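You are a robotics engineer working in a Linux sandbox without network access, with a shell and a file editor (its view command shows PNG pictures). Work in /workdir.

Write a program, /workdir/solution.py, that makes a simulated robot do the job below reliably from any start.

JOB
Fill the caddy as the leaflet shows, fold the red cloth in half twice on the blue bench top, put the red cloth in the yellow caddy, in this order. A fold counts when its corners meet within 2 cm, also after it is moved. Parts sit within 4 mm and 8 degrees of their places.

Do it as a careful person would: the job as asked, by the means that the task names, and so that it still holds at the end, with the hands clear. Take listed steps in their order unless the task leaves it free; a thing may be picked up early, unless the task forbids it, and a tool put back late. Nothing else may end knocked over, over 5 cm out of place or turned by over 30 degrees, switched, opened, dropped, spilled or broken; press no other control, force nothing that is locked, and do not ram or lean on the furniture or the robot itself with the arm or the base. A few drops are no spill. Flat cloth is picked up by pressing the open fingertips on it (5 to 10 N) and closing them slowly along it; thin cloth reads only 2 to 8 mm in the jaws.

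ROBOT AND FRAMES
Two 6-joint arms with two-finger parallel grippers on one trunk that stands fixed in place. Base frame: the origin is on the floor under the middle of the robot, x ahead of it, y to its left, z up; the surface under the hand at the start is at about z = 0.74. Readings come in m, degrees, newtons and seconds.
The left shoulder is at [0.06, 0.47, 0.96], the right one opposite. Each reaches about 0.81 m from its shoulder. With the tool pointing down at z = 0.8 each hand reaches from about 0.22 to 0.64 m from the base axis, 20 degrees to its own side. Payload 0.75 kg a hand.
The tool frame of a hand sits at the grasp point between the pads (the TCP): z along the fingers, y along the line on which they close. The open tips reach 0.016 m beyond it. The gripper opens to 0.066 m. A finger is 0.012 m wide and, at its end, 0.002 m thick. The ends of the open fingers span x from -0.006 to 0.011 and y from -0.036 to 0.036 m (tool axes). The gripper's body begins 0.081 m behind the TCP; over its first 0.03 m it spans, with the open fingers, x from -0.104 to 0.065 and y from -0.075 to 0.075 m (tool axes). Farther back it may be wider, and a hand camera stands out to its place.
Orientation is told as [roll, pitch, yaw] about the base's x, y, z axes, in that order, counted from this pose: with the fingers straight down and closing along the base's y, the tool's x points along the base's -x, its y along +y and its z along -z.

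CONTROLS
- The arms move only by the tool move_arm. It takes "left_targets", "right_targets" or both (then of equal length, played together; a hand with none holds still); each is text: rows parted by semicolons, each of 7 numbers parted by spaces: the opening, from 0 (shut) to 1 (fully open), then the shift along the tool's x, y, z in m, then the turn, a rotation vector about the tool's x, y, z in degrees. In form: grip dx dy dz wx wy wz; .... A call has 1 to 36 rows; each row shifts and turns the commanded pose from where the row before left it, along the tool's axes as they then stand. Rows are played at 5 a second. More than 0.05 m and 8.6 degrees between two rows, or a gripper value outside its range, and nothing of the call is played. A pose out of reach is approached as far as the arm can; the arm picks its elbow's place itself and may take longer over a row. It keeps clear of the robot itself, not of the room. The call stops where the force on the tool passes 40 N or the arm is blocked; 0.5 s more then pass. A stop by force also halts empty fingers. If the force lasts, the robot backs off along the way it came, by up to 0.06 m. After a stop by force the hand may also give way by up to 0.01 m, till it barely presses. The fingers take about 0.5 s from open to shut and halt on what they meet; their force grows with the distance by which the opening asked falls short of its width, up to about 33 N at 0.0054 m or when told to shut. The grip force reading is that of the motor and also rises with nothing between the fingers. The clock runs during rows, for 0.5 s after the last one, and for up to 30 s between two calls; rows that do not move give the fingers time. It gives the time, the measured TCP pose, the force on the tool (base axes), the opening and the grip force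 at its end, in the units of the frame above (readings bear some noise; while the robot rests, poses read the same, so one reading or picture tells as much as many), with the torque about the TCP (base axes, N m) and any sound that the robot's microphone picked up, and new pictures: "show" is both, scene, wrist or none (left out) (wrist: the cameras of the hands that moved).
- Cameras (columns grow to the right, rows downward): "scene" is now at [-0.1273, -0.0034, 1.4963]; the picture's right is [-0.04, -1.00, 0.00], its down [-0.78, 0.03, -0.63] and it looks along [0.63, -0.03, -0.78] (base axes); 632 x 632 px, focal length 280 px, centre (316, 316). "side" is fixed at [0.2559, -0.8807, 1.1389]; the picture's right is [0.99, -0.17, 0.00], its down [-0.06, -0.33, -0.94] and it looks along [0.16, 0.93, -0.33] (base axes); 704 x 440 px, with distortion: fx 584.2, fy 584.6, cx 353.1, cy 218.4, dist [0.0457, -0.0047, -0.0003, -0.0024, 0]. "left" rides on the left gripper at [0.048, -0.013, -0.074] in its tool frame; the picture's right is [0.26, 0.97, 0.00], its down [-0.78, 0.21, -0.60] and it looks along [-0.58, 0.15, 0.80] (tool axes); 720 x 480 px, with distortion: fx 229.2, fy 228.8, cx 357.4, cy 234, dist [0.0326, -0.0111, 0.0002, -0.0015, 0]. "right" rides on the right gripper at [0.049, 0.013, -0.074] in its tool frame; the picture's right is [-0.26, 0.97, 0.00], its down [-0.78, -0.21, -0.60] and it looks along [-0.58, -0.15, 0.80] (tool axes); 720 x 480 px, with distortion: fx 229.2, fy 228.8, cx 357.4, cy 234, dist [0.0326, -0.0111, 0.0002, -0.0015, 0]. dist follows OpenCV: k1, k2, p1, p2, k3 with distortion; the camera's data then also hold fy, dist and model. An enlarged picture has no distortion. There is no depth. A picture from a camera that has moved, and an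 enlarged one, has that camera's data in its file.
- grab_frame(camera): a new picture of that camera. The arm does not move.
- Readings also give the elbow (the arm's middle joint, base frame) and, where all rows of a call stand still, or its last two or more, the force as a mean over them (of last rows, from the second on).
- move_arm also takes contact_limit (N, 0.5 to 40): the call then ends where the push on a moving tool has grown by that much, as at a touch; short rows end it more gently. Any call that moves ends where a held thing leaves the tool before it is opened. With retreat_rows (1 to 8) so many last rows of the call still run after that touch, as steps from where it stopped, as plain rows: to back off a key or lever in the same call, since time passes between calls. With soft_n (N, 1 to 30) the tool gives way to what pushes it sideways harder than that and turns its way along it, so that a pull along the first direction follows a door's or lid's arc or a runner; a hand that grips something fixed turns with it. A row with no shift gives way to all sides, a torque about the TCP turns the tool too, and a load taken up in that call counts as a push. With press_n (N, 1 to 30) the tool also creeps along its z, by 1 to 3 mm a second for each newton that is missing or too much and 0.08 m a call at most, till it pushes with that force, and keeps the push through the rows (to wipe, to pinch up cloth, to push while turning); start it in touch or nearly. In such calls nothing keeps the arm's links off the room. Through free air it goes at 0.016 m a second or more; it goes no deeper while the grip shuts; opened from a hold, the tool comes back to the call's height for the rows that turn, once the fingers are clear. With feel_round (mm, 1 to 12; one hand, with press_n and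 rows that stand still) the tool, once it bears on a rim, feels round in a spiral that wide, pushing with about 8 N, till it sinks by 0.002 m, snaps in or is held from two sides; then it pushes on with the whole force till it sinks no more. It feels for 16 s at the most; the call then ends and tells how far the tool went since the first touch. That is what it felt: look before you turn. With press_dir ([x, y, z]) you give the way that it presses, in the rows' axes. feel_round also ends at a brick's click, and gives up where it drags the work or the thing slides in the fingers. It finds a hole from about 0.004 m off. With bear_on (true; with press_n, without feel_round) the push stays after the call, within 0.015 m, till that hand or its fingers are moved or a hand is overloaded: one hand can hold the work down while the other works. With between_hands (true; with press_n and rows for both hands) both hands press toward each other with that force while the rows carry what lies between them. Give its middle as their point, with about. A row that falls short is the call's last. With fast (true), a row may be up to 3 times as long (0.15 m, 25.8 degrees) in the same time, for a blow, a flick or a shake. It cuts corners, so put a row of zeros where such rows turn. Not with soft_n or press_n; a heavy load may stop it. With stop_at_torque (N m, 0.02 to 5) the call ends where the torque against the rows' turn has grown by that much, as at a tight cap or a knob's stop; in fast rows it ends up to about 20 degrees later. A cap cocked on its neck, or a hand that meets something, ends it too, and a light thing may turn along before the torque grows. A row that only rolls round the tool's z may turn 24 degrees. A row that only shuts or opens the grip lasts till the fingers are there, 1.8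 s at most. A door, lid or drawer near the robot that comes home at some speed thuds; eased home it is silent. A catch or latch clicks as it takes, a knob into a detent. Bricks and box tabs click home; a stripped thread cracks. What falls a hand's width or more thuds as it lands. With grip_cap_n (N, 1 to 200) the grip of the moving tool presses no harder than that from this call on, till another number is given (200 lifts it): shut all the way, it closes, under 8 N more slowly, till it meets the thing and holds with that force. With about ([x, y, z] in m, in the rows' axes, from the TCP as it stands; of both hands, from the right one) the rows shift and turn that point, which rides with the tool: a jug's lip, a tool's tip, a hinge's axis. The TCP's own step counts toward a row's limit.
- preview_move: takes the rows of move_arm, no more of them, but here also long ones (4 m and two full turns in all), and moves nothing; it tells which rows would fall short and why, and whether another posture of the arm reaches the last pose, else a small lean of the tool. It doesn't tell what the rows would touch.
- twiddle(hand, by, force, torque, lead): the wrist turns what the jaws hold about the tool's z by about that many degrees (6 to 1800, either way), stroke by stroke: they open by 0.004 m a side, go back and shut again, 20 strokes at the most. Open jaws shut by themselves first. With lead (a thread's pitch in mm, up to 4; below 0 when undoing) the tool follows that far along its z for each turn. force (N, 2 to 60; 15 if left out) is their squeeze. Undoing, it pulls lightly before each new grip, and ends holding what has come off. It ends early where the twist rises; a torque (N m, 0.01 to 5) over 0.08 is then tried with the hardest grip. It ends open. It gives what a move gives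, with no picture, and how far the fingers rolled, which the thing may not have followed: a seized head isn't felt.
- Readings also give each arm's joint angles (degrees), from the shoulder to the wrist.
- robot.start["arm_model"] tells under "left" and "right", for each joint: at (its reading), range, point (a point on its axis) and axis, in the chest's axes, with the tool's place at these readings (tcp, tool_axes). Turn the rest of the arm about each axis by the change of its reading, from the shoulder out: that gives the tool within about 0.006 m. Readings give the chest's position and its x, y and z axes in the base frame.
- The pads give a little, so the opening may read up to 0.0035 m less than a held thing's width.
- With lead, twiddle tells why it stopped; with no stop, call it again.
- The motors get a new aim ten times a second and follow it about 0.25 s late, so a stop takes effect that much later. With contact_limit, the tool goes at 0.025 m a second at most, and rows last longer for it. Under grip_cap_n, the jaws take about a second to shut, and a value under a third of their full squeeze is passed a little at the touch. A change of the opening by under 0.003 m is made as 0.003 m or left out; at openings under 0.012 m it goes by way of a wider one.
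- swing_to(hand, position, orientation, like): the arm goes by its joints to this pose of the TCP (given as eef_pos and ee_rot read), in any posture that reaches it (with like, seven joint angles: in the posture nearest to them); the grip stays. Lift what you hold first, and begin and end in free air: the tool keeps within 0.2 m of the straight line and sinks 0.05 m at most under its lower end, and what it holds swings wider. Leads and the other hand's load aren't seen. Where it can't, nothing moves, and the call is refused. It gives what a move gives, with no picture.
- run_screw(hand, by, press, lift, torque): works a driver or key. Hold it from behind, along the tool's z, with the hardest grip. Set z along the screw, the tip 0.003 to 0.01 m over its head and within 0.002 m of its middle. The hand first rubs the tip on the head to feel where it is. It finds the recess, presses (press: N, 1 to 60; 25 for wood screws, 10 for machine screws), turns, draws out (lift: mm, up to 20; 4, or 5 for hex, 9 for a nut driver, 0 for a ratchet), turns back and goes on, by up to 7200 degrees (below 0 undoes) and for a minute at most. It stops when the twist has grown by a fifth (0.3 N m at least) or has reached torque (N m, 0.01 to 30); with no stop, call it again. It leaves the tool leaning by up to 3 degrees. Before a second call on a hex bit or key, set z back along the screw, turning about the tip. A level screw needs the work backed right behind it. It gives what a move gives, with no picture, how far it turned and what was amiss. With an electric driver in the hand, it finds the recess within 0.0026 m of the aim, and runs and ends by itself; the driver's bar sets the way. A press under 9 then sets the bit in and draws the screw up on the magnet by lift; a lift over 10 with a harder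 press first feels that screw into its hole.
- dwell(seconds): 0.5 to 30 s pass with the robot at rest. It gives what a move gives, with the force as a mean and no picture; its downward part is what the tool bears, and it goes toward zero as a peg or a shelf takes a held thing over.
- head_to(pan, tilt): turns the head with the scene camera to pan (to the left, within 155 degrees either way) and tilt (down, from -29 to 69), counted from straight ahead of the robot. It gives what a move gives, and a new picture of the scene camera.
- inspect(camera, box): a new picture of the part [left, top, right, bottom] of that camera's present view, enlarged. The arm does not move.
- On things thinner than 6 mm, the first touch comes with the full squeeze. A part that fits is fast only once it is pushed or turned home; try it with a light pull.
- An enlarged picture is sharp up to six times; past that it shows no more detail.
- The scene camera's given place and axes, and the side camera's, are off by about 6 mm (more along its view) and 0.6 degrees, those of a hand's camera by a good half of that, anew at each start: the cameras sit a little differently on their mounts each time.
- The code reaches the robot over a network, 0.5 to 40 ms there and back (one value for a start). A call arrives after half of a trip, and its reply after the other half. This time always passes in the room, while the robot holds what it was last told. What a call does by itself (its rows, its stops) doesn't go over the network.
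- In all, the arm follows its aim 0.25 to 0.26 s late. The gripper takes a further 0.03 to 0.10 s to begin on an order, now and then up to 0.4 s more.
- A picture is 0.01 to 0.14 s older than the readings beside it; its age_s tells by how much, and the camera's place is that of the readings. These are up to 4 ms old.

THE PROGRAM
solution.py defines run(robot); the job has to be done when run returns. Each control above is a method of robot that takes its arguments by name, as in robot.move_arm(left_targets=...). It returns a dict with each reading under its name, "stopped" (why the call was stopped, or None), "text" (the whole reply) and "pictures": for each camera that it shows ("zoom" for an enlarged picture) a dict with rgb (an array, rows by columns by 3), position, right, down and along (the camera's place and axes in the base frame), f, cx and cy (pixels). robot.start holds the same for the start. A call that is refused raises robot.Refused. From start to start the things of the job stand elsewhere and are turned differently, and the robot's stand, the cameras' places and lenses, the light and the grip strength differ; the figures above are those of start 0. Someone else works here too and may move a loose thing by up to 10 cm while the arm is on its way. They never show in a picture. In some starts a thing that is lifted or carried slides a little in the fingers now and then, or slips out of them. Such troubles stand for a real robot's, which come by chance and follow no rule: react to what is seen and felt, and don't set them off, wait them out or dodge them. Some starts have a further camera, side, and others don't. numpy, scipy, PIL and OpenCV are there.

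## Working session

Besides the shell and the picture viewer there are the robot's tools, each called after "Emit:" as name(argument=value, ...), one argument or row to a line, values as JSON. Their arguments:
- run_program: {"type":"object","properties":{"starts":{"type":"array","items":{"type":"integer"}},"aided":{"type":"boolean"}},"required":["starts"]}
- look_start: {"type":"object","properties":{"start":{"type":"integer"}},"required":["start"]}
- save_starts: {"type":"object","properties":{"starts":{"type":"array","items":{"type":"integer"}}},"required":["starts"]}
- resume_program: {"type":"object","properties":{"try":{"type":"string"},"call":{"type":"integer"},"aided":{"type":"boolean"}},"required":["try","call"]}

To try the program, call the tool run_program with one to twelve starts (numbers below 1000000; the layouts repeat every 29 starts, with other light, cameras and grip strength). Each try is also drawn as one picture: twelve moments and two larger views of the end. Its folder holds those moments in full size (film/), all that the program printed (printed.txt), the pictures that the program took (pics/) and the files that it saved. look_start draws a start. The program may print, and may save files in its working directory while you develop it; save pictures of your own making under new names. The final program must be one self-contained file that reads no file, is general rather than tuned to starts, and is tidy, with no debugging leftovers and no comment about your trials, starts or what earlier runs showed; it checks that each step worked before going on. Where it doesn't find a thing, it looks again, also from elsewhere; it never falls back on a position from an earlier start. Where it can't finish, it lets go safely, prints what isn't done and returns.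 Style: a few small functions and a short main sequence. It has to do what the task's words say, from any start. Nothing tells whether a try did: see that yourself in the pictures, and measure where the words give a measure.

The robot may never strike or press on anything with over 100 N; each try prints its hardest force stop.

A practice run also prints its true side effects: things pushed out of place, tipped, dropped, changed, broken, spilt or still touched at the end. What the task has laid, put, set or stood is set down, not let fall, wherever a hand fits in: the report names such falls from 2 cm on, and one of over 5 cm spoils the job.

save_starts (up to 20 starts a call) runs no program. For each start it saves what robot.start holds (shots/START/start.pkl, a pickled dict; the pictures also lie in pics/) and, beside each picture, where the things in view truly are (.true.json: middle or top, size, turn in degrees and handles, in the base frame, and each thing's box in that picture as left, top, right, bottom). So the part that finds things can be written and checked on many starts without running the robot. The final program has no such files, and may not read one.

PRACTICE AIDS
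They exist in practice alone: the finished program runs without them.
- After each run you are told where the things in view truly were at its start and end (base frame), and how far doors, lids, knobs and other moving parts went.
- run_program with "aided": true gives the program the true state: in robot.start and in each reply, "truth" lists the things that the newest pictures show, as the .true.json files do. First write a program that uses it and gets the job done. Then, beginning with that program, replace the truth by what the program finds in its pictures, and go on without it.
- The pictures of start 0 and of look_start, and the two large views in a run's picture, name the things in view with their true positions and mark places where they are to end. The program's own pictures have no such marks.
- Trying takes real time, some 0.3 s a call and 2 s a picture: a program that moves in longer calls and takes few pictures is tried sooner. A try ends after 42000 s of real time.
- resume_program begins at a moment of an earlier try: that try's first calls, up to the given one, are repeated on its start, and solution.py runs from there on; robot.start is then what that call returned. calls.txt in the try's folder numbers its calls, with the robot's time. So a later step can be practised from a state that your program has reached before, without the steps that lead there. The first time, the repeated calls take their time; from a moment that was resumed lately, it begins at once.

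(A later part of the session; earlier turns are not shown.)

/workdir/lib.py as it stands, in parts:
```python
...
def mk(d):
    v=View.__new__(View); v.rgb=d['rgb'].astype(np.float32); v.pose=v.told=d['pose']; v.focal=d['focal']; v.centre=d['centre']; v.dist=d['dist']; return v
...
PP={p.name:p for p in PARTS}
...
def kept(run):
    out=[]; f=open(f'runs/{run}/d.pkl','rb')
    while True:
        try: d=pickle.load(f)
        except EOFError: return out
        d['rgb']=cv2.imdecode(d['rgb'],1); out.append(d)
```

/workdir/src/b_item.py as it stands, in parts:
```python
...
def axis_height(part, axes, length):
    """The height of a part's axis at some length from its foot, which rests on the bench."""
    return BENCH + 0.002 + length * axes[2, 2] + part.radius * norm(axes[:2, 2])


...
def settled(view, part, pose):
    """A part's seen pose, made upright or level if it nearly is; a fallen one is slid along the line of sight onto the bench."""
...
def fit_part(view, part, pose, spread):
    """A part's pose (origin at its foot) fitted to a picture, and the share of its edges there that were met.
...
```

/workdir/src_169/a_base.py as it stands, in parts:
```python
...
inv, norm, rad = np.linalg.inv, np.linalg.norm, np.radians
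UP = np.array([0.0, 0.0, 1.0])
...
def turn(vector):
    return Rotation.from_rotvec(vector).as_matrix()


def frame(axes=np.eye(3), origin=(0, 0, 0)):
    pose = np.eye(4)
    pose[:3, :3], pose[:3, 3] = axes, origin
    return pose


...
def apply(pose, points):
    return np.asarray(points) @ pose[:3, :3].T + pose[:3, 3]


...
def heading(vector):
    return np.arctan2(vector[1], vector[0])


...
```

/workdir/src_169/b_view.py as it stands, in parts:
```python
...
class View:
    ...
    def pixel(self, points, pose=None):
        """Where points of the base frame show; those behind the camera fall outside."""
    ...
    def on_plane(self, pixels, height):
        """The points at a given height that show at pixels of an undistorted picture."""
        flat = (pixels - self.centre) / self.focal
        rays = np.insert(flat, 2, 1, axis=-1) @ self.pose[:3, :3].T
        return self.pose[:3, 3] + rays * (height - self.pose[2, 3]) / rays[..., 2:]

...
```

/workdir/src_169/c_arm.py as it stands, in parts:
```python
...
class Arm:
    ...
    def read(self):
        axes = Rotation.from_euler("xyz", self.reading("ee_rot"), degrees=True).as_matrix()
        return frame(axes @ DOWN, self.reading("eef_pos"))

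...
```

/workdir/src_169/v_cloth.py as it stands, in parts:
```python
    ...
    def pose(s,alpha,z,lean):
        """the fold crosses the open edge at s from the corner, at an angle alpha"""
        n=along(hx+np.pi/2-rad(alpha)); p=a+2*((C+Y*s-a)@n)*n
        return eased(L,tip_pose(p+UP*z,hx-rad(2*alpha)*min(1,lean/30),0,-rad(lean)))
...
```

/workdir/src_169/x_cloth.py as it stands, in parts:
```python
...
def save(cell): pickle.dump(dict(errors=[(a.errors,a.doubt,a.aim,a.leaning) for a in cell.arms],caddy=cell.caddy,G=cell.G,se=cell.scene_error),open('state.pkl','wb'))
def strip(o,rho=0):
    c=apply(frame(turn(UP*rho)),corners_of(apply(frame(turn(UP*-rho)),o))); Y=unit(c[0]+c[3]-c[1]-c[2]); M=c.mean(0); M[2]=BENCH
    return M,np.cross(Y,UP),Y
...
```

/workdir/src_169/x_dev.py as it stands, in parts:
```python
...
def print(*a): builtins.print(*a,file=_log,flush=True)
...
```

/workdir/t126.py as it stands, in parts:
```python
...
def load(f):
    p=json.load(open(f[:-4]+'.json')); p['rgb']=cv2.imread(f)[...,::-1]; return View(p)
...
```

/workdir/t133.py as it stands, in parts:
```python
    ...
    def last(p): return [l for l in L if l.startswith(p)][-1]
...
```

Emit:
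run_program(
  starts=[447,448,449,450,451,452,453,454],
  aided=true,
)

```text
start 447: the program ran to its end; ended at 1513 s after 1513 calls; force stops 4, the hardest at 51 N; side effects: caddy marker on the floor; picture: runs/170_start447/film.png
truly, at the start (base frame, m): red capped bottle middle [0.269, -0.446, 0.782], turned -63.0 degrees; green capped bottle middle [0.274, -0.356, 0.782], turned -107.0 degrees; blue capped bottle middle [0.263, -0.554, 0.782], turned -49.0 degrees; purple capped bottle middle [0.42, -0.227, 0.782], turned 9.0 degrees; small spirit bottle middle [0.35, -0.222, 0.785], turned 122.0 degrees; thermometer case middle [0.643, -0.229, 0.807], turned -94.0 degrees; black labelling marker middle [0.646, -0.181, 0.807], turned -94.0 degrees; red cloth middle [0.415, 0.072, 0.741], its own corners [[0.259, 0.269, 0.741], [0.263, -0.113, 0.742], [0.562, -0.119, 0.741], [0.558, 0.263, 0.741]], 100% lying open; blue bench top top [0.56, -0.095, 0.74], turned -90.0 degrees; yellow caddy top [0.467, -0.477, 0.745], turned 75.0 degrees; yellow caddy middle [0.474, -0.45, 0.757], turned 75.0 degrees; leaflet middle [0.682, 0.089, 0.873], turned -89.0 degrees; pen stand middle [0.645, -0.205, 0.755], turned -94.0 degrees
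truly, at the end (base frame, m): red capped bottle middle [0.499, -0.302, 0.78], turned -49.0 degrees; green capped bottle middle [0.563, -0.371, 0.787], turned -87.0 degrees; blue capped bottle middle [0.516, -0.357, 0.787], turned 23.0 degrees; purple capped bottle middle [0.472, -0.346, 0.787], turned 141.0 degrees; small spirit bottle middle [0.436, -0.336, 0.789], turned 87.0 degrees; thermometer case middle [0.392, -0.559, 0.774], turned 138.0 degrees; black labelling marker middle [-0.138, -0.387, 0.008], turned -124.0 degrees; red cloth middle [0.415, 0.072, 0.741], its own corners [[0.259, 0.269, 0.741], [0.263, -0.113, 0.742], [0.562, -0.119, 0.741], [0.558, 0.263, 0.741]], 100% lying open; blue bench top top [0.56, -0.095, 0.74], turned -90.0 degrees; yellow caddy top [0.478, -0.48, 0.745], turned 74.0 degrees; yellow caddy middle [0.485, -0.454, 0.757], turned 74.0 degrees

start 448: the program ran to its end; ended at 866 s after 770 calls; force stops 0; side effects: none; picture: runs/170_start448/film.png
truly, at the start (base frame, m): red capped bottle middle [0.283, -0.189, 0.782], turned -89.0 degrees; green capped bottle middle [0.312, -0.008, 0.782], turned -150.0 degrees; blue capped bottle middle [0.361, -0.354, 0.782], turned -113.0 degrees; purple capped bottle middle [0.32, -0.129, 0.782], turned 176.0 degrees; small spirit bottle middle [0.489, 0.02, 0.785], turned 104.0 degrees; thermometer case middle [0.65, 0.046, 0.807], turned -92.0 degrees; black labelling marker middle [0.651, 0.094, 0.807], turned -92.0 degrees; red cloth middle [0.447, 0.284, 0.741], its own corners [[0.285, 0.476, 0.741], [0.302, 0.094, 0.742], [0.6, 0.098, 0.741], [0.583, 0.479, 0.741]], 100% lying open; blue bench top top [0.61, 0.155, 0.74], turned -90.0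 degrees; yellow caddy top [0.505, -0.122, 0.745], turned -90.0 degrees; yellow caddy middle [0.505, -0.15, 0.757], turned -90.0 degrees; pen stand middle [0.651, 0.07, 0.755], turned -92.0 degrees
truly, at the end (base frame, m): red capped bottle middle [0.299, 0.12, 0.758], turned 104.0 degrees; green capped bottle middle [0.452, -0.25, 0.787], turned 180.0 degrees; blue capped bottle middle [0.499, -0.249, 0.787], turned -102.0 degrees; purple capped bottle middle [0.548, -0.25, 0.787], turned 119.0 degrees; small spirit bottle middle [0.585, -0.249, 0.789], turned -75.0 degrees; thermometer case middle [0.534, 0.01, 0.764], turned 163.0 degrees; black labelling marker middle [0.614, -0.268, 0.808], turned -138.0 degrees; red cloth middle [0.447, 0.284, 0.741], its own corners [[0.285, 0.476, 0.741], [0.301, 0.094, 0.742], [0.6, 0.098, 0.741], [0.583, 0.479, 0.741]], 100% lying open; blue bench top top [0.61, 0.155, 0.74], turned -90.0 degrees; yellow caddy top [0.505, -0.122, 0.745], turned -90.0 degrees; blue cool pack middle [0.36, -0.855, 0.748], turned -6.0 degrees

start 449: the program ran to its end; ended at 826 s after 716 calls; force stops 3, the hardest at 50 N; side effects: none; picture: runs/170_start449/film.png
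truly, at the start (base frame, m): red capped bottle middle [0.285, -0.339, 0.782], turned -99.0 degrees; green capped bottle middle [0.22, -0.378, 0.782], turned 176.0 degrees; blue capped bottle middle [0.285, -0.238, 0.782], turned -159.0 degrees; purple capped bottle middle [0.408, -0.484, 0.782], turned 85.0 degrees; small spirit bottle middle [0.252, -0.16, 0.785], turned 67.0 degrees; thermometer case middle [0.606, -0.09, 0.807], turned -92.0 degrees; black labelling marker middle [0.608, -0.042, 0.807], turned -92.0 degrees; red cloth middle [0.387, 0.146, 0.741], its own corners [[0.242, 0.352, 0.741], [0.225, -0.031, 0.742], [0.523, -0.053, 0.741], [0.54, 0.328, 0.741]], 100% lying open; blue bench top top [0.56, 0.005, 0.74], turned -90.0 degrees; yellow caddy top [0.455, -0.272, 0.745], turned -90.0 degrees; yellow caddy middle [0.455, -0.3, 0.757], turned -90.0 degrees; pen stand middle [0.607, -0.066, 0.755], turned -92.0 degrees
truly, at the end (base frame, m): red capped bottle middle [0.487, -0.301, 0.788], turned -18.0 degrees; green capped bottle middle [0.511, -0.261, 0.788], turned -143.0 degrees; blue capped bottle middle [0.534, -0.22, 0.788], turned -124.0 degrees; purple capped bottle middle [0.557, -0.179, 0.788], turned -153.0 degrees; small spirit bottle middle [0.207, -0.071, 0.058], turned 105.0 degrees; thermometer case middle [0.401, -0.31, 0.764], turned -89.0 degrees; black labelling marker middle [0.57, 0.024, 0.77], turned -174.0 degrees; red cloth middle [0.387, 0.146, 0.741], its own corners [[0.242, 0.352, 0.741], [0.225, -0.031, 0.742], [0.523, -0.053, 0.741], [0.54, 0.328, 0.741]], 100% lying open; blue bench top top [0.56, 0.005, 0.74], turned -90.0 degrees; yellow caddy top [0.424, -0.152, 0.746], turned -29.0 degrees; pen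 stand middle [0.613, -0.058, 0.755], turned -89.0 degrees; leaflet middle [0.76, 0.035, 0.873], turned -87.0 degrees; yellow caddy middle [0.449, -0.166, 0.758], turned -29.0 degrees

start 450: the program ran to its end; ended at 916 s after 812 calls; force stops 3, the hardest at 52 N; side effects: caddy purple on the floor; picture: runs/170_start450/film.png
truly, at the start (base frame, m): red capped bottle middle [0.269, -0.39, 0.782], turned 78.0 degrees; green capped bottle middle [0.504, -0.156, 0.782], turned 27.0 degrees; blue capped bottle middle [0.258, -0.124, 0.782], turned -127.0 degrees; purple capped bottle middle [0.266, -0.27, 0.782], turned -100.0 degrees; small spirit bottle middle [0.333, -0.142, 0.785], turned -177.0 degrees; thermometer case middle [0.601, -0.099, 0.807], turned -97.0 degrees; black labelling marker middle [0.606, -0.051, 0.807], turned -97.0 degrees; red cloth middle [0.405, 0.165, 0.741], its own corners [[0.226, 0.342, 0.741], [0.277, -0.037, 0.742], [0.574, -0.007, 0.741], [0.524, 0.372, 0.741]], 100% lying open; blue bench top top [0.56, 0.005, 0.74], turned -90.0 degrees; yellow caddy top [0.47, -0.416, 0.745], turned 52.0 degrees; yellow caddy middle [0.487, -0.394, 0.757], turned 52.0 degrees; pen stand middle [0.603, -0.075, 0.755], turned -97.0 degrees
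truly, at the end (base frame, m): red capped bottle middle [0.613, -0.385, 0.787], turned 165.0 degrees; green capped bottle middle [0.575, -0.358, 0.787], turned 21.0 degrees; blue capped bottle middle [0.537, -0.331, 0.787], turned -159.0 degrees; purple capped bottle middle [0.309, -0.296, 0.018], turned 34.0 degrees; small spirit bottle middle [0.468, -0.282, 0.789], turned -37.0 degrees; thermometer case middle [0.435, -0.278, 0.807], turned -70.0 degrees; black labelling marker middle [0.423, -0.489, 0.753], turned 52.0 degrees; red cloth middle [0.405, 0.165, 0.741], its own corners [[0.226, 0.342, 0.741], [0.277, -0.037, 0.742], [0.574, -0.007, 0.741], [0.524, 0.372, 0.741]], 100% lying open; blue bench top top [0.56, 0.005, 0.74], turned -90.0 degrees; yellow caddy top [0.458, -0.432, 0.745], turned 54.0 degrees

start 451: the program ran to its end; ended at 1409 s after 1260 calls; force stops 0; side effects: caddy marker on the floor; picture: runs/170_start451/film.png
truly, at the start (base frame, m): red capped bottle middle [0.245, -0.377, 0.782], turned -179.0 degrees; green capped bottle middle [0.29, -0.186, 0.782], turned -55.0 degrees; blue capped bottle middle [0.268, -0.467, 0.782], turned 67.0 degrees; purple capped bottle middle [0.285, -0.256, 0.782], turned -70.0 degrees; small spirit bottle middle [0.296, -0.33, 0.785], turned 51.0 degrees; thermometer case middle [0.594, -0.124, 0.807], turned -88.0 degrees; black labelling marker middle [0.593, -0.076, 0.807], turned -88.0 degrees; red cloth middle [0.383, 0.118, 0.741], its own corners [[0.239, 0.324, 0.741], [0.221, -0.058, 0.742], [0.518, -0.081, 0.741], [0.537, 0.3, 0.741]], 100% lying open; blue bench top top [0.56, 0.005, 0.74], turned -90.0 degrees; yellow caddy top [0.521, -0.32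, 0.745], turned -121.0 degrees; yellow caddy middle [0.507, -0.344, 0.757], turned -121.0 degrees; pen stand middle [0.593, -0.1, 0.755], turned -88.0 degrees; leaflet middle [0.765, 0.106, 0.873], turned -94.0 degrees
truly, at the end (base frame, m): red capped bottle middle [0.372, -0.372, 0.787], turned 99.0 degrees; green capped bottle middle [0.413, -0.398, 0.787], turned -87.0 degrees; blue capped bottle middle [0.453, -0.421, 0.787], turned 72.0 degrees; purple capped bottle middle [0.493, -0.445, 0.787], turned 116.0 degrees; small spirit bottle middle [0.524, -0.465, 0.789], turned -132.0 degrees; thermometer case middle [0.558, -0.466, 0.807], turned 48.0 degrees; black labelling marker middle [0.121, -0.406, 0.008], turned 34.0 degrees; red cloth middle [0.383, 0.118, 0.741], its own corners [[0.239, 0.324, 0.741], [0.221, -0.058, 0.742], [0.518, -0.081, 0.741], [0.537, 0.3, 0.741]], 100% lying open; blue bench top top [0.56, 0.005, 0.74], turned -90.0 degrees; yellow caddy top [0.523, -0.314, 0.745], turned -121.0 degrees

start 452: the program ran to its end; ended at 865 s after 710 calls; force stops 0; side effects: none; picture: runs/170_start452/film.png
truly, at the start (base frame, m): red capped bottle middle [0.284, -0.278, 0.782], turned 172.0 degrees; green capped bottle middle [0.231, 0.011, 0.782], turned -156.0 degrees; blue capped bottle middle [0.329, -0.41, 0.782], turned 44.0 degrees; purple capped bottle middle [0.265, -0.171, 0.782], turned 130.0 degrees; small spirit bottle middle [0.48, -0.023, 0.785], turned 166.0 degrees; thermometer case middle [0.608, 0.017, 0.807], turned -90.0 degrees; black labelling marker middle [0.608, 0.065, 0.807], turned -90.0 degrees; red cloth middle [0.415, 0.232, 0.741], its own corners [[0.245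, 0.417, 0.741], [0.277, 0.036, 0.742], [0.576, 0.052, 0.741], [0.544, 0.433, 0.741]], 100% lying open; blue bench top top [0.56, 0.105, 0.74], turned -90.0 degrees; yellow caddy top [0.455, -0.172, 0.745], turned -90.0 degrees; yellow caddy middle [0.455, -0.2, 0.757], turned -90.0 degrees
truly, at the end (base frame, m): red capped bottle middle [0.356, -0.307, 0.787], turned 75.0 degrees; green capped bottle middle [0.402, -0.305, 0.787], turned 151.0 degrees; blue capped bottle middle [0.449, -0.304, 0.787], turned 56.0 degrees; purple capped bottle middle [0.496, -0.302, 0.787], turned 14.0 degrees; small spirit bottle middle [0.48, -0.022, 0.785], turned 167.0 degrees; thermometer case middle [0.608, 0.017, 0.807], turned -90.0 degrees; black labelling marker middle [0.564, -0.318, 0.808], turned -105.0 degrees; red cloth middle [0.415, 0.232, 0.741], its own corners [[0.245, 0.417, 0.741], [0.277, 0.036, 0.742], [0.576, 0.052, 0.741], [0.544, 0.433, 0.741]], 100% lying open; blue bench top top [0.56, 0.105, 0.74], turned -90.0 degrees; yellow caddy top [0.45, -0.176, 0.745], turned -88.0 degrees; blue cool pack middle [0.31, -0.905, 0.748], turned -6.0 degrees

start 453: the program ran to its end; ended at 734 s after 630 calls; force stops 0; side effects: none; picture: runs/170_start453/film.png
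truly, at the start (base frame, m): red capped bottle middle [0.262, -0.442, 0.782], turned -156.0 degrees; green capped bottle middle [0.267, -0.274, 0.782], turned 77.0 degrees; blue capped bottle middle [0.276, -0.057, 0.782], turned 17.0 degrees; purple capped bottle middle [0.418, -0.019, 0.782], turned -122.0 degrees; small spirit bottle middle [0.265, -0.355, 0.785], turned -49.0 degrees; thermometer case middle [0.607, 0.036, 0.807], turned -89.0 degrees; black labelling marker middle [0.605, 0.084, 0.807], turned -89.0 degrees; red cloth middle [0.407, 0.264, 0.741], its own corners [[0.26, 0.468, 0.741], [0.247, 0.086, 0.742], [0.545, 0.067, 0.741], [0.558, 0.448, 0.741]], 100% lying open; blue bench top top [0.56, 0.105, 0.74], turned -90.0 degrees; yellow caddy top [0.531, -0.277, 0.745], turned 139.0 degrees; yellow caddy middle [0.51, -0.259, 0.757], turned 139.0 degrees
truly, at the end (base frame, m): red capped bottle middle [0.509, -0.126, 0.787], turned -110.0 degrees; green capped bottle middle [0.479, -0.164, 0.787], turned 46.0 degrees; blue capped bottle middle [0.447, -0.199, 0.787], turned -29.0 degrees; purple capped bottle middle [0.418, -0.233, 0.787], turned 151.0 degrees; small spirit bottle middle [0.394, -0.263, 0.79], turned 16.0 degrees; thermometer case middle [0.323, -0.011, 0.748], turned 110.0 degrees; black labelling marker middle [0.589, 0.108, 0.833], turned -87.0 degrees; red cloth middle [0.407, 0.264, 0.741], its own corners [[0.26, 0.468, 0.741], [0.247, 0.086, 0.742], [0.545, 0.067, 0.741], [0.558, 0.448, 0.741]], 100% lying open; blue bench top top [0.56, 0.105, 0.74], turned -90.0 degrees; yellow caddy top [0.543, -0.286, 0.745], turned 139.0 degrees; pen stand middle [0.606, 0.069, 0.755], turned -91.0 degrees; leaflet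 middle [0.776, 0.231, 0.873], turned -92.0 degrees; blue cool pack middle [0.31, -0.905, 0.748], turned -6.0 degrees; yellow caddy middle [0.521, -0.268, 0.757], turned 139.0 degrees

start 454: the program ran to its end; ended at 1269 s after 1135 calls; force stops 1, the hardest at 44 N; side effects: caddy marker on the floor; picture: runs/170_start454/film.png
truly, at the start (base frame, m): red capped bottle middle [0.289, -0.35, 0.782], turned 92.0 degrees; green capped bottle middle [0.371, -0.133, 0.782], turned 115.0 degrees; blue capped bottle middle [0.24, -0.276, 0.782], turned -91.0 degrees; purple capped bottle middle [0.265, -0.432, 0.782], turned -9.0 degrees; small spirit bottle middle [0.232, -0.227, 0.785], turned -100.0 degrees; thermometer case middle [0.604, -0.099, 0.807], turned -100.0 degrees; black labelling marker middle [0.612, -0.052, 0.807], turned -100.0 degrees; red cloth middle [0.418, 0.088, 0.741], its own corners [[0.254, 0.279, 0.741], [0.274, -0.103, 0.742], [0.573, -0.097, 0.741], [0.553, 0.285, 0.741]], 100% lying open; blue bench top top [0.56, 0.005, 0.74], turned -90.0 degrees; yellow caddy top [0.509, -0.32, 0.745], turned -172.0 degrees; yellow caddy middle [0.481, -0.324, 0.757], turned -172.0 degrees; pen stand middle [0.608, -0.076, 0.755], turned -100.0 degrees
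truly, at the end (base frame, m): red capped bottle middle [0.368, -0.238, 0.788], turned 107.0 degrees; green capped bottle middle [0.374, -0.286, 0.788], turned 85.0 degrees; blue capped bottle middle [0.382, -0.332, 0.787], turned -122.0 degrees; purple capped bottle middle [0.388, -0.378, 0.787], turned 120.0 degrees; small spirit bottle middle [0.531, -0.171, 0.77], turned 73.0 degrees; thermometer case middle [0.346, -0.265, 0.781], turned 95.0 degrees; black labelling marker middle [0.862, -0.608, 0.008], turned -103.0 degrees; red cloth middle [0.418, 0.088, 0.741], its own corners [[0.254, 0.279, 0.741], [0.274, -0.103, 0.742], [0.573, -0.097, 0.741], [0.553, 0.285, 0.741]], 100% lying open; blue bench top top [0.56, 0.005, 0.74], turned -90.0 degrees; yellow caddy top [0.509, -0.32, 0.745], turned -172.0 degrees
```

```bash
cd /workdir && cat > t137.py <<'E'
import glob,re,sys
for d in sorted(glob.glob(f'runs/{sys.argv[1]}_*')):
    o=[];on=False
    for l in open(d+'/log.txt'):
        if l.startswith('TOPPLED'): on=True; o.append('\n  '+l.strip()[8:])
        elif l.startswith(('DONE','FAILED')):
            if on or l[0]=='F': o.append(l.strip()[:50])
            on=False
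        elif on and l.startswith('loc'): 
            m=re.search(r'array\(\[(.*?)\]\), \S+ (\d+)',l)
            o.append('loc%s t%s'%([round(float(x)) for x in m[1].split(',')],m[2]) if m else 'loc?')
        elif on and l.startswith('plan'): o.append('P'+l.split()[1][0]+re.findall(r'\[ *(\S+)',l)[1]+'L'*('LYING' in l))
        elif on and 'trying again' in l: o.append('<'+re.sub(r'stopped in row.*?: ','',l)[:26]+'>')
    print(d[-3:],' '.join(o))
E
python3 t137.py 170
```

```text
447 
  purple 57 [0.421, -0.59, 0.775] 61 loc[11, -12, -15] t61 Pr70.L <the purple is no longer th> loc[-2, 2, 3] t61 Pr60.L loc[2, -2, 0] t0 Pr0. DONE purple 
  red 31 [0.482, -0.301, 0.784] 32 loc[26, -15, -24] t32 Pr60.L <the red is no longer there> loc[7, -4, -9] t32 Pr60.L <the red is no longer there> loc[7, -4, -9] t32 Pr60.L <the red is no longer there> loc[26, -15, -24] t32 Pr60.L <the red is no longer there> FAILED red 
  spirit 3 [0.343, -0.36, 0.766] 71 loc[10, -6, -12] t71 Pr90.L <the force on the tool pass> loc[-30, 11, 13] t71 Pr60. <the spirit is no longer th> loc[10, -7, -12] t71 Pr90.L <the force on the tool pass> loc[2, 0, -12] t71 Pr90.L loc[-1, 0, 1] t90 Pr90.L loc[-4, 1, 2] t90 Pr60.L loc[-1, 0, 1] t0 Pr0. DONE spirit 
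  thermometer 2 [0.386, -0.561, 0.774] 110 loc[-2, 29, 0] t110 Pr60.L <the thermometer is no long> loc[229, 175, 6] t110 Pr60. <the thermometer is no long> loc[14, -9, -25] t110 Pr60.L <the force on the tool pass> loc[233, 739, 2] t110 <no arm can pick up the fal> FAILED thermometer 
  marker 11 [-0.138, -0.387, 0.008] 89 loc[545, 92, 775] t89 Pr60. <the marker is no longer th> loc[577, 82, 770] t89 Pr60.L <the marker is no longer th> loc[593, 71, 741] t89 Pr60.L <the force on the tool pass> loc[561, 92, 773] t89 Pr60. <the marker is no longer th> FAILED marker
448 
  purple 133 [0.42, 0.026, 0.782] 0 loc[0, 1, 2] t0 Pr15. DONE purple 
  red 7 [0.299, 0.112, 0.759] 88 FAILED red 
  spirit 29 [0.339, 0.051, 0.753] 90 loc[-11, -1, 32] t90 Pr10. <the spirit is no longer th> loc[-2, 1, 1] t90 Pl90.L loc[-2, 0, 1] t90 Pl60.L loc[1, 0, -2] t0 Pr0. DONE spirit 
  thermometer 17 [0.534, 0.01, 0.764] 73 loc[15, 1, -15] t73 <no arm can pick up the fal> loc[-7, 0, 9] t73 <no arm can pick up the fal> loc[-5, -1, 6] t73 <no arm can pick up the fal> loc[-7, 0, 9] t73 <no arm can pick up the fal> FAILED thermometer 
  marker 7 [0.284, -0.178, 0.748] 89 loc[-23, 0, 57] t89 Pr10. <the marker is no longer th> loc[-53, 21, 54] t89 Pr10. <the marker is no longer th> loc[-1, 0, 1] t89 Pr90.L loc[-4, 2, 1] t89 Pr60.L loc[-1, 1, 3] t0 Pr10. DONE marker
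449 
  purple 15 [0.551, -0.107, 0.758] 90 loc[-5, 2, 2] t90 Pr60.L loc[2, 1, 0] t0 Pr5. DONE purple 
  red 6 [0.51, -0.158, 0.779] 52 loc[13, -1, -19] t52 Pr70.L <the red is no longer there> loc[-4, 1, 3] t52 Pr60. loc[2, 1, -1] t0 Pr0. DONE red 
  spirit 3 [0.319, -0.393, 0.784] 29 loc[27, -20, -30] t29 Pr90.L <the spirit is no longer th> FAILED spirit 
  thermometer 2 [0.321, -0.327, 0.769] 68 loc[20, -11, -20] t68 Pr90.L <the force on the tool pass> loc[132, 157, -20] t68 Pr90.L <the thermometer is no long> loc[20, -12, -20] t68 Pr90.L <the force on the tool pass> loc[75, 156, -20] t68 Pr90.L <the force on the tool pass> FAILED thermometer FAILED the right arm has no posture for [ 0.47 -0.
450 
  purple 4 [0.309, -0.296, 0.018] 90 FAILED purple 
  red 8 [0.316, -0.475, 0.768] 74 loc[-2, 2, 3] t74 Pr60.L loc[2, -2, 1] t0 Pr10. DONE red 
  spirit 4 [0.412, -0.261, 0.771] 62 loc[16, -9, -17] t62 Pr90.L <the force on the tool pass> loc[-6, 2, 7] t63 Pr60. loc[0, -1, -2] t0 Pr0. DONE spirit 
  thermometer 0 [0.312, -0.34, 0.762] 76 loc[5, 1, -13] t76 Pr90.L loc[-3, -2, 1] t89 Pr60.L loc[-3, -1, 4] t0 Pr0. DONE thermometer 
  marker 1 [0.363, -0.504, 0.763] 74 loc[12, -17, -14] t74 Pr60.L <the force on the tool pass> loc[12, -10, -4] t89 Pr90.L <the fingers missed the mar> loc[4, -3, -4] t89 Pr90.L <the fingers missed the mar> loc[3, -3, -4] t89 Pr60.L <the force on the tool pass> FAILED marker
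451 
  purple 15 [0.437, -0.488, 0.774] 64 loc[6, -7, -14] t64 Pr90.L <the purple is no longer th> loc[6, -7, -14] t64 Pr90.L <the purple is no longer th> loc[-4, 3, 3] t64 Pr60.L loc[0, -1, -1] t0 Pr0. DONE purple 
  red 17 [0.343, -0.309, 0.769] 72 loc[8, -4, -9] t72 Pr90.L <the fingers missed the red> loc[-3, -1, 13] t73 Pr0. <the red is no longer there> loc[8, -5, -9] t73 Pr90.L <the red is no longer there> loc[-6, 4, 7] t73 Pr60.L loc[1, 1, 0] t0 Pr0. DONE red 
  spirit 0 [0.404, -0.456, 0.776] 53 loc[12, -10, -22] t53 Pr90.L <the spirit is no longer th> loc[9, -9, -16] t64 Pr90.L <the spirit is no longer th> loc[7, -8, -16] t64 Pr90.L <the spirit is no longer th> loc[-3, 3, 3] t64 Pr60.L loc[-1, 1, -1] t0 Pr0. DONE spirit 
  thermometer 0 [0.426, -0.51, 0.765] 73 loc[11, -19, -16] t73 Pr90.L <the thermometer is no long> loc[-5, 8, 6] t73 Pr60.L loc[-3, 1, 1] t89 Pr60.L loc[-5, 4, 5] t0 Pr0. DONE thermometer 
  marker 0 [0.121, -0.406, 0.008] 89 loc[406, 201, 741] t89 Pr90.L <the fingers missed the mar> loc[440, -75, 777] t89 Pr60. <the marker is no longer th> loc[442, -76, 777] t89 Pr60. <the marker is no longer th> loc[453, 190, 774] t89 Pr60. <the marker is no longer th> FAILED marker
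452 
  purple 11 [0.454, -0.04, 0.769] 71 loc[10, 0, -9] t71 Pr60.L <the purple is no longer th> loc[10, 0, -9] t71 Pr60.L <the purple is no longer th> loc[-4, 0, 6] t71 Pr60.L loc[0, 1, 1] t0 Pr0. DONE purple 
  red 0 [0.303, -0.25, 0.769] 71 loc[7, -4, -9] t71 Pr90.L <the fingers missed the red> loc[-1, 0, 2] t71 Pr60.L loc[1, -1, 0] t0 Pr0. DONE red FAILED stopped in row 6 (right hand): the held thi FAILED no arm can move the thermometer 
  marker 1151 [0.279, -0.243, 0.761] 76 loc[-6, 14, 44] t76 Pr0. <the marker is no longer th> loc[-4, 13, 40] t76 Pr0. <the marker is no longer th> loc[15, -8, -12] t76 Pr90.L loc[-2, 2, 1] t89 Pr90.L loc[-50, 14, 51] t89 Pr0. <the marker is no longer th> loc[4, -1, -3] t89 Pr70.L loc[-2, 2, 2] t0 Pr0. DONE marker
453 
  purple 8 [0.361, -0.349, 0.768] 74 loc[4, -5, -8] t74 Pr70.L <the purple is no longer th> loc[4, -5, -8] t74 Pr70.L <the purple is no longer th> loc[-3, 4, 4] t74 Pr60.L loc[-1, 0, 0] t0 Pr0. DONE purple 
  red 18 [0.39, -0.337, 0.777] 55 loc[11, -8, -17] t55 Pr60.L <the red is no longer there> loc[-3, 2, 4] t55 Pr60. loc[1, 1, -1] t0 Pr0. DONE red 
  spirit 0 [0.392, -0.191, 0.779] 46 loc[321, 284, 8] t46 Pl62. <the spirit is no longer th> loc[9, 2, -25] t46 Pr60.L loc[-1, 0, 1] t90 Pr60.L loc[-1, 2, 1] t0 Pr0. DONE spirit FAILED the left hand can't reach [ 0.34 -0.17  0.9 FAILED the left arm has no posture for [0.3  0.09 
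454 
  purple 5 [0.587, -0.456, 0.774] 62 loc[15, -10, -14] t62 Pr90.L <the purple is no longer th> loc[-3, 3, 3] t62 Pr60.L loc[0, 0, 0] t0 Pr0. DONE purple 
  red 1 [0.442, -0.164, 0.768] 74 loc[7, -1, -8] t74 Pr90.L <the red is no longer there> loc[8, -1, -8] t74 Pr90.L <the red is no longer there> loc[-2, 1, 3] t74 Pr60.L loc[-1, 1, 2] t0 Pr0. DONE red 
  spirit 0 [0.531, -0.173, 0.77] 63 loc[16, -3, -16] t63 Pr60.L <the spirit is no longer th> loc[-4, 12, 0] t63 Pr60.L <the fingers missed the spi> loc[17, -3, -16] t63 Pr60.L <the spirit is no longer th> loc[12, 0, -16] t63 Pr90.L <the spirit is no longer th> FAILED spirit 
  thermometer 4 [0.338, -0.265, 0.78] 72 loc[33, -12, -31] t72 Pr70.L <the thermometer is no long> loc[127, 63, -31] t72 Pr90.L <the fingers missed the the> loc[126, 63, -31] t71 Pr90.L <the fingers missed the the> loc[-1, 2, 2] t69 Pr60. <the force on the tool pass> FAILED thermometer 
  marker 0 [0.862, -0.608, 0.008] 89 loc[-316, 432, 741] t89 Pr60.L <the marker is no longer th> loc[-333, 436, 776] t89 Pr60. <the marker is no longer th> loc[-389, 412, 741] t89 Pr90.L <the fingers missed the mar> loc[-358, 469, 775] t89 Pr60. <the marker is no longer th> FAILED marker
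```

```bash
cd /workdir && cat > t138.py <<'E'
from lib import *
from multiprocessing import Pool
def fits(view,part,pose,spread):
    out=[]
    for lean in rad([90,75,60,45]):
        axes=turn([0,lean,0])
        cap=view.on_plane(view.pixel(apply(pose,UP*part.grip)),axis_height(part,axes,part.grip))
        guess=frame(turn(UP*heading(cap-pose[:3,3]))@axes,cap)@frame(origin=-UP*part.grip)
        out.append(fit_part(view,part,guess,spread))
    return out
def one(run):
    o=[];seen=set();G=None
    for d in kept(run):
        G=d.get('G',G) if d.get('G') is not None else G
        if d['tag'] not in('cand','take') or d['truth'].get('tilt',0)<20 or abs(d['guess'][2,2])>.01: continue
        part=PP[d['k']]; T=apply(G,d['truth']['centre'])
        if norm(apply(d['guess'],UP*part.height/2)-T)>.06: continue
        key=(d['k'],tuple((T*100).round()),tuple((d['pose'][:3,3]*30).round()))
        if key in seen: continue
        seen.add(key); v=mk(d); F=fits(v,part,d['guess'],(.003,.008,.008,.1,.1) if d['tag']=='cand' else (.012,.012,.009,.13,.13))
        o.append((run,d['tag'],d['k'],d['pose'][2,3],d['truth']['tilt'],[(s,np.degrees(np.arccos(p[2,2])),norm(apply(settled(v,part,p),UP*part.height/2)-T)*1e3) for p,s in F]))
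    return o
if __name__=='__main__':
    runs=[d[5:] for d in sorted(glob.glob('runs/170_*')+glob.glob('runs/163_*'))]
    R=sum(Pool(8).map(one,runs),[]); pickle.dump(R,open('t138.pkl','wb')); print(len(R))
    for r in R:
        if r[1]=='cand' and r[3]>1.4 and r[4]<85: print(r[0][-3:],r[2][:2],r[4],' '.join('%.2f/%d/%d'%f for f in r[5]))
    for pen in(0,.05,.1,.15,.2):
      for tag in('cand','take'):
        s=''
        for lying in(True,False):
            E=[max(enumerate(r[5]),key=lambda f:f[1][0]-pen*(f[0]>0))[1] for r in R if r[1]==tag and (abs(r[4]-90)<5)==lying]
            E0=[r[5][0] for r in R if r[1]==tag and (abs(r[4]-90)<5)==lying]
            c=lambda E:(sum(e[0]>.47 and e[2]<12 for e in E),sum(e[0]>.47 and e[2]>=12 for e in E))
            s+=f' lying={lying} n {len(E)} good,bad {c(E)} before {c(E0)}'
        print(pen,tag,s)
E
nproc; OMP_NUM_THREADS=1 timeout 570 python3 t138.py
```

```text
2
```

```bash
cd /workdir && pkill -f t138; du -sh runs/170_start451/d.pkl; free -g | head -2; python3 - <<'E'
s=open('t138.py').read()
s=s.replace("for d in kept(run):","for d in lazy(run):").replace("def one(run):","""def lazy(run):
    f=open(f'runs/{run}/d.pkl','rb')
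    while True:
        try: yield pickle.load(f)
        except EOFError: return
def one(run):""").replace("v=mk(d);","d['rgb']=cv2.imdecode(d['rgb'],1); v=mk(d);").replace("Pool(8).map(one,runs)","map(one,runs)")
open('t138.py','w').write(s)
E
time (OMP_NUM_THREADS=1 timeout 100 python3 -c "
from t138 import *
for r in one('170_start453'): print(r[1:5],' '.join('%.2f/%d/%d'%f for f in r[5]))")
```

```text
222M	runs/170_start451/d.pkl
               total        used        free      shared  buff/cache   available
Mem:               3           0           3           0           0           3
('cand', 'purple', np.float64(1.491448007393232), 74) 0.69/89/10 0.87/72/5 0.85/65/10 0.69/51/19
('take', 'purple', np.float64(0.909320019855777), 74) 0.25/87/9 0.38/73/4 0.51/65/8 0.35/43/18
('cand', 'purple', np.float64(1.1632749790141692), 74) 0.48/87/8 0.83/71/5 0.52/62/11 0.44/49/17
('cand', 'purple', np.float64(1.158359761722267), 74) 0.31/92/58 0.33/70/39 0.29/55/47 0.32/42/57
('cand', 'purple', np.float64(1.1878497514447983), 74) 0.51/87/8 0.89/72/7 0.51/66/11 0.49/51/19
('cand', 'red', np.float64(1.491448007393232), 55) 0.54/91/22 0.58/71/6 0.94/55/5 0.81/52/6
('take', 'red', np.float64(0.907316280181914), 55) 0.19/84/18 0.25/68/12 0.27/66/15 0.17/37/40
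('cand', 'red', np.float64(1.163108495815194), 55) 0.42/90/19 0.46/72/7 0.86/54/5 0.72/50/7
('cand', 'red', np.float64(1.1575641683394), 55) 0.46/93/24 0.41/75/10 0.45/61/5 0.32/46/17
('cand', 'red', np.float64(1.1882646274887776), 55) 0.43/95/18 0.46/70/5 0.95/54/6 0.81/52/7
('cand', 'spirit', np.float64(1.4914483131297513), 46) 0.62/84/26 0.70/79/26 0.61/59/26 0.46/49/38
('take', 'spirit', np.float64(0.904763750779052), 46) 0.45/84/28 0.43/67/11 0.40/61/9 0.31/50/5
('cand', 'spirit', np.float64(1.4914483131297513), 90) 0.57/90/1 0.69/71/25 0.49/60/39 0.52/40/67
('take', 'spirit', np.float64(0.9053151644804472), 90) 0.74/86/6 0.56/77/12 0.45/61/23 0.33/37/39
real	0m11.095s
user	0m10.311s
sys	0m0.777s
```

```bash
cd /workdir && OMP_NUM_THREADS=1 timeout 400 python3 t138.py
```

```text
279
348 ma 76 0.77/87/25 0.94/75/3 0.83/66/14 0.70/50/34
350 th 69 0.31/85/36 0.33/70/51 0.32/65/54 0.32/49/78
361 th 77 0.51/90/20 0.65/74/1 0.90/64/12 0.81/50/26
361 ma 72 0.53/94/26 0.55/71/3 0.55/64/5 0.51/48/28
361 ma 72 0.56/86/28 0.56/71/2 0.54/63/8 0.51/46/32
447 pu 61 0.66/91/22 0.61/71/4 0.85/60/4 0.68/53/9
447 re 32 0.56/84/38 0.65/74/18 0.65/54/5 0.70/38/4
447 sp 71 0.70/87/16 0.59/79/19 0.61/64/9 0.64/40/24
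447 sp 71 0.60/93/13 0.43/79/16 0.43/63/17 0.47/39/29
447 sp 71 0.70/84/17 0.59/72/4 0.62/65/8 0.70/38/24
448 th 73 0.64/88/21 0.81/72/3 0.83/65/13 0.84/50/29
449 re 52 0.63/93/23 0.73/79/32 0.98/51/4 0.84/49/5
449 sp 29 0.65/93/45 0.70/76/22 0.70/54/6 0.73/38/3
449 th 68 0.71/84/30 0.78/71/0 0.82/62/10 0.81/40/32
450 re 74 0.55/83/14 0.97/73/3 0.69/63/12 0.50/53/20
450 sp 62 0.30/96/31 0.21/79/31 0.23/63/50 0.17/39/65
450 th 76 0.36/92/15 0.34/79/21 0.23/57/50 0.39/46/59
450 ma 74 0.42/86/16 0.49/70/13 0.62/58/23 0.53/44/43
451 pu 64 0.68/93/17 0.79/70/3 0.85/57/9 0.77/52/12
451 re 72 0.68/84/13 0.90/77/1 0.72/61/11 0.57/39/21
451 sp 53 0.68/94/26 0.56/73/11 0.70/55/4 0.66/46/13
451 sp 64 0.30/84/23 0.30/71/29 0.41/54/25 0.39/51/32
451 th 73 0.62/85/27 0.83/72/3 0.89/65/15 0.36/50/42
452 pu 71 0.72/88/13 0.71/70/4 0.69/63/8 0.64/45/19
452 re 71 0.63/86/12 0.82/74/1 0.62/57/12 0.59/40/20
452 ma 76 0.75/94/21 0.92/75/3 0.71/54/27 0.70/37/43
453 pu 74 0.69/89/10 0.87/72/5 0.85/65/10 0.69/51/19
453 re 55 0.54/91/22 0.58/71/6 0.94/55/5 0.81/52/6
453 sp 46 0.62/84/26 0.70/79/26 0.61/59/26 0.46/49/38
454 pu 62 0.57/87/24 0.63/72/7 0.90/62/5 0.36/50/17
454 re 74 0.74/88/11 0.90/73/3 0.67/61/12 0.67/50/18
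454 sp 63 0.72/85/22 0.67/73/3 0.71/56/10 0.51/43/15
454 th 72 0.58/91/46 0.59/76/22 0.61/54/4 0.63/43/15
0 cand  lying=True n 79 good,bad (np.int64(54), np.int64(22)) before (np.int64(74), np.int64(2)) lying=False n 99 good,bad (np.int64(51), np.int64(29)) before (np.int64(13), np.int64(43))
0 take  lying=True n 64 good,bad (np.int64(62), np.int64(1)) before (np.int64(63), np.int64(0)) lying=False n 37 good,bad (np.int64(10), np.int64(5)) before (np.int64(0), np.int64(11))
0.05 cand  lying=True n 79 good,bad (np.int64(59), np.int64(17)) before (np.int64(74), np.int64(2)) lying=False n 99 good,bad (np.int64(46), np.int64(32)) before (np.int64(13), np.int64(43))
0.05 take  lying=True n 64 good,bad (np.int64(62), np.int64(1)) before (np.int64(63), np.int64(0)) lying=False n 37 good,bad (np.int64(9), np.int64(6)) before (np.int64(0), np.int64(11))
0.1 cand  lying=True n 79 good,bad (np.int64(68), np.int64(8)) before (np.int64(74), np.int64(2)) lying=False n 99 good,bad (np.int64(43), np.int64(33)) before (np.int64(13), np.int64(43))
0.1 take  lying=True n 64 good,bad (np.int64(63), np.int64(0)) before (np.int64(63), np.int64(0)) lying=False n 37 good,bad (np.int64(9), np.int64(6)) before (np.int64(0), np.int64(11))
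0.15 cand  lying=True n 79 good,bad (np.int64(72), np.int64(4)) before (np.int64(74), np.int64(2)) lying=False n 99 good,bad (np.int64(41), np.int64(34)) before (np.int64(13), np.int64(43))
0.15 take  lying=True n 64 good,bad (np.int64(63), np.int64(0)) before (np.int64(63), np.int64(0)) lying=False n 37 good,bad (np.int64(6), np.int64(8)) before (np.int64(0), np.int64(11))
0.2 cand  lying=True n 79 good,bad (np.int64(74), np.int64(2)) before (np.int64(74), np.int64(2)) lying=False n 99 good,bad (np.int64(35), np.int64(37)) before (np.int64(13), np.int64(43))
0.2 take  lying=True n 64 good,bad (np.int64(63), np.int64(0)) before (np.int64(63), np.int64(0)) lying=False n 37 good,bad (np.int64(4), np.int64(10)) before (np.int64(0), np.int64(11))
```

```bash
cd /workdir && cat > t139.py <<'E'
import sys,glob,re,numpy as np,collections
np.set_printoptions(precision=1,suppress=True,linewidth=200)
R=[]
for r in range(143,170):
  for d in sorted(glob.glob(f'runs/{r}_*')):
    try: L=open(d+'/log.txt').read().split('\n')
    except: continue
    pre=None
    for l in L:
        m=re.match(r"C (\w+) [\d.]+ (\[.*?\]) rel (\[\[.*?\]\]) S (\d+)",l)
        if m: c=np.array(eval(m[2])); last=np.vstack([c,c+np.array(eval(m[3]))])[:,:2].astype(float)
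        if l.startswith('Q '): pre=last; q=l
        if l.startswith('SAVE fold1') and pre is not None:
            u=(last[0]-last[1]+last[3]-last[2]); u/=np.linalg.norm(u); a=np.array([u[1],-u[0]])
            h=pre[0]-pre[1]
            R.append((r,int(d.split('start')[1]),(last.mean(0)-pre.mean(0))[1],np.degrees(np.arctan2(-h[0],h[1])),pre.mean(0)[0],last.mean(0)[1],(last[3]-last[0]+last[2]-last[1])@u/2,(last[3]-last[0])@a,(last[2]-last[1])@a,np.degrees(np.arctan2(-u[0],u[1])),*[int(x) for x in re.findall(r'=(-?\d+)',q)])); break
R=np.array([r for r in R if abs(r[6])<30 and abs(r[7])<30 and len(r)==12]); print(len(R)); np.save('t139.npy',R)
print('cols dy head x y | lat aL aR yaw qL qR'); print(R[:,2:].mean(0),R[:,2:].std(0))
np.set_printoptions(precision=2); print(np.corrcoef(np.c_[R[:,2:],R[:,8]-R[:,7]].T)[[4,5,6,10]])
np.set_printoptions(precision=0)
for r in R[np.argsort(R[:,6])][:14]: print(r,int(r[1])%29)
for lo,hi in((-300,-100),(-100,-40),(-40,0),(0,40),(40,80),(80,120),(120,300)):
    k=(R[:,2]>lo)&(R[:,2]<=hi); print(lo,hi,k.sum(),R[k,6:9].mean(0).round(1).tolist(),R[k,6:9].std(0).round(1).tolist())
E
python3 t139.py
```

```text
149
cols dy head x y | lat aL aR yaw qL qR
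[ 40.1   1.5 401.7 206.1 -10.8   1.6   3.6  -0.1  -1.2   1.2] [63.   2.6 16.  20.5  2.   3.5  5.   1.   6.8  4.4]
[[-0.15 -0.17 -0.15  0.06  1.   -0.57  0.69 -0.25  0.05  0.02  0.86]
 [ 0.04  0.15  0.03  0.03 -0.57  1.   -0.07 -0.08 -0.04  0.01 -0.61]
 [-0.07 -0.03 -0.07 -0.    0.69 -0.07  1.   -0.51  0.02  0.07  0.83]
 [-0.08 -0.11 -0.07 -0.02  0.86 -0.61  0.83 -0.36  0.04  0.05  1.  ]]
[145. 299.  74.   3. 416. 192. -18.   4. -16.  -1. -13.  -4.] 9
[169. 442. 124.  -1. 405. 193. -16.  -0. -11.   0.  -2.   1.] 7
[150. 326. 129.  -1. 404. 200. -14.   6.  -8.   0.   6.   6.] 7
[154. 342.  62.   1. 401. 202. -14.   5.  -0.   1.  -1.   0.] 23
[154. 343.   4.   4. 418. 222. -14.   5.  -3.   0. -12.  -4.] 24
[153. 332.  -6.  -2. 411. 220. -14.   3.  -4.   1.  -3.   2.] 13
[169. 441. 180.   5. 459. 194. -14.  -1.  -5.   1.   2.   3.] 6
[157. 351. -23.   4. 400. 204. -14.   4.   3.   1.   6.   0.] 3
[153. 338. 129.   2. 408. 205. -14.   7.   2.   1.   3.   3.] 19
[154. 348.  -8.   0. 394. 191. -14.   7.   1.   0.  -1.  -1.] 0
[153.  62.   2.   3. 393. 261. -14.   2.  -0.   1.  -4.   5.] 4
[157. 356.  -5.  -2. 415. 201. -13.   4.  -4.   0.  -1.   3.] 8
[154. 120. -10.  -0. 405. 261. -13.   6.  -5.  -1.  -4.  -2.] 4
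[144. 285.  10.   5. 384. 224. -13.   5.   0.  -1.  -6.   7.] 24
-300 -100 0 [nan, nan, nan] [nan, nan, nan]
-100 -40 7 [-10.2, 0.5, 3.5] [1.1, 2.6, 2.4]
-40 0 59 [-10.5, 1.4, 3.8] [2.1, 4.0, 4.6]
0 40 21 [-10.8, 1.8, 4.5] [1.7, 2.4, 4.4]
40 80 16 [-11.4, 3.0, 3.1] [2.2, 3.6, 6.9]
80 120 21 [-10.2, 0.7, 5.3] [1.5, 3.0, 5.0]
120 300 25 [-11.6, 2.0, 1.5] [1.9, 3.2, 4.8]/workdir/t139.py:23: RuntimeWarning: Mean of empty slice.
  k=(R[:,2]>lo)&(R[:,2]<=hi); print(lo,hi,k.sum(),R[k,6:9].mean(0).round(1).tolist(),R[k,6:9].std(0).round(1).tolist())
numpy/_core/_methods.py:136: RuntimeWarning: invalid value encountered in divide
  ret = um.true_divide(
numpy/_core/_methods.py:222: RuntimeWarning: Degrees of freedom <= 0 for slice
  ret = _var(a, axis=axis, dtype=dtype, out=out, ddof=ddof,
numpy/_core/_methods.py:180: RuntimeWarning: invalid value encountered in divide
  arrmean = um.true_divide(arrmean, div, out=arrmean,
numpy/_core/_methods.py:211: RuntimeWarning: invalid value encountered in divide
  ret = um.true_divide(
```

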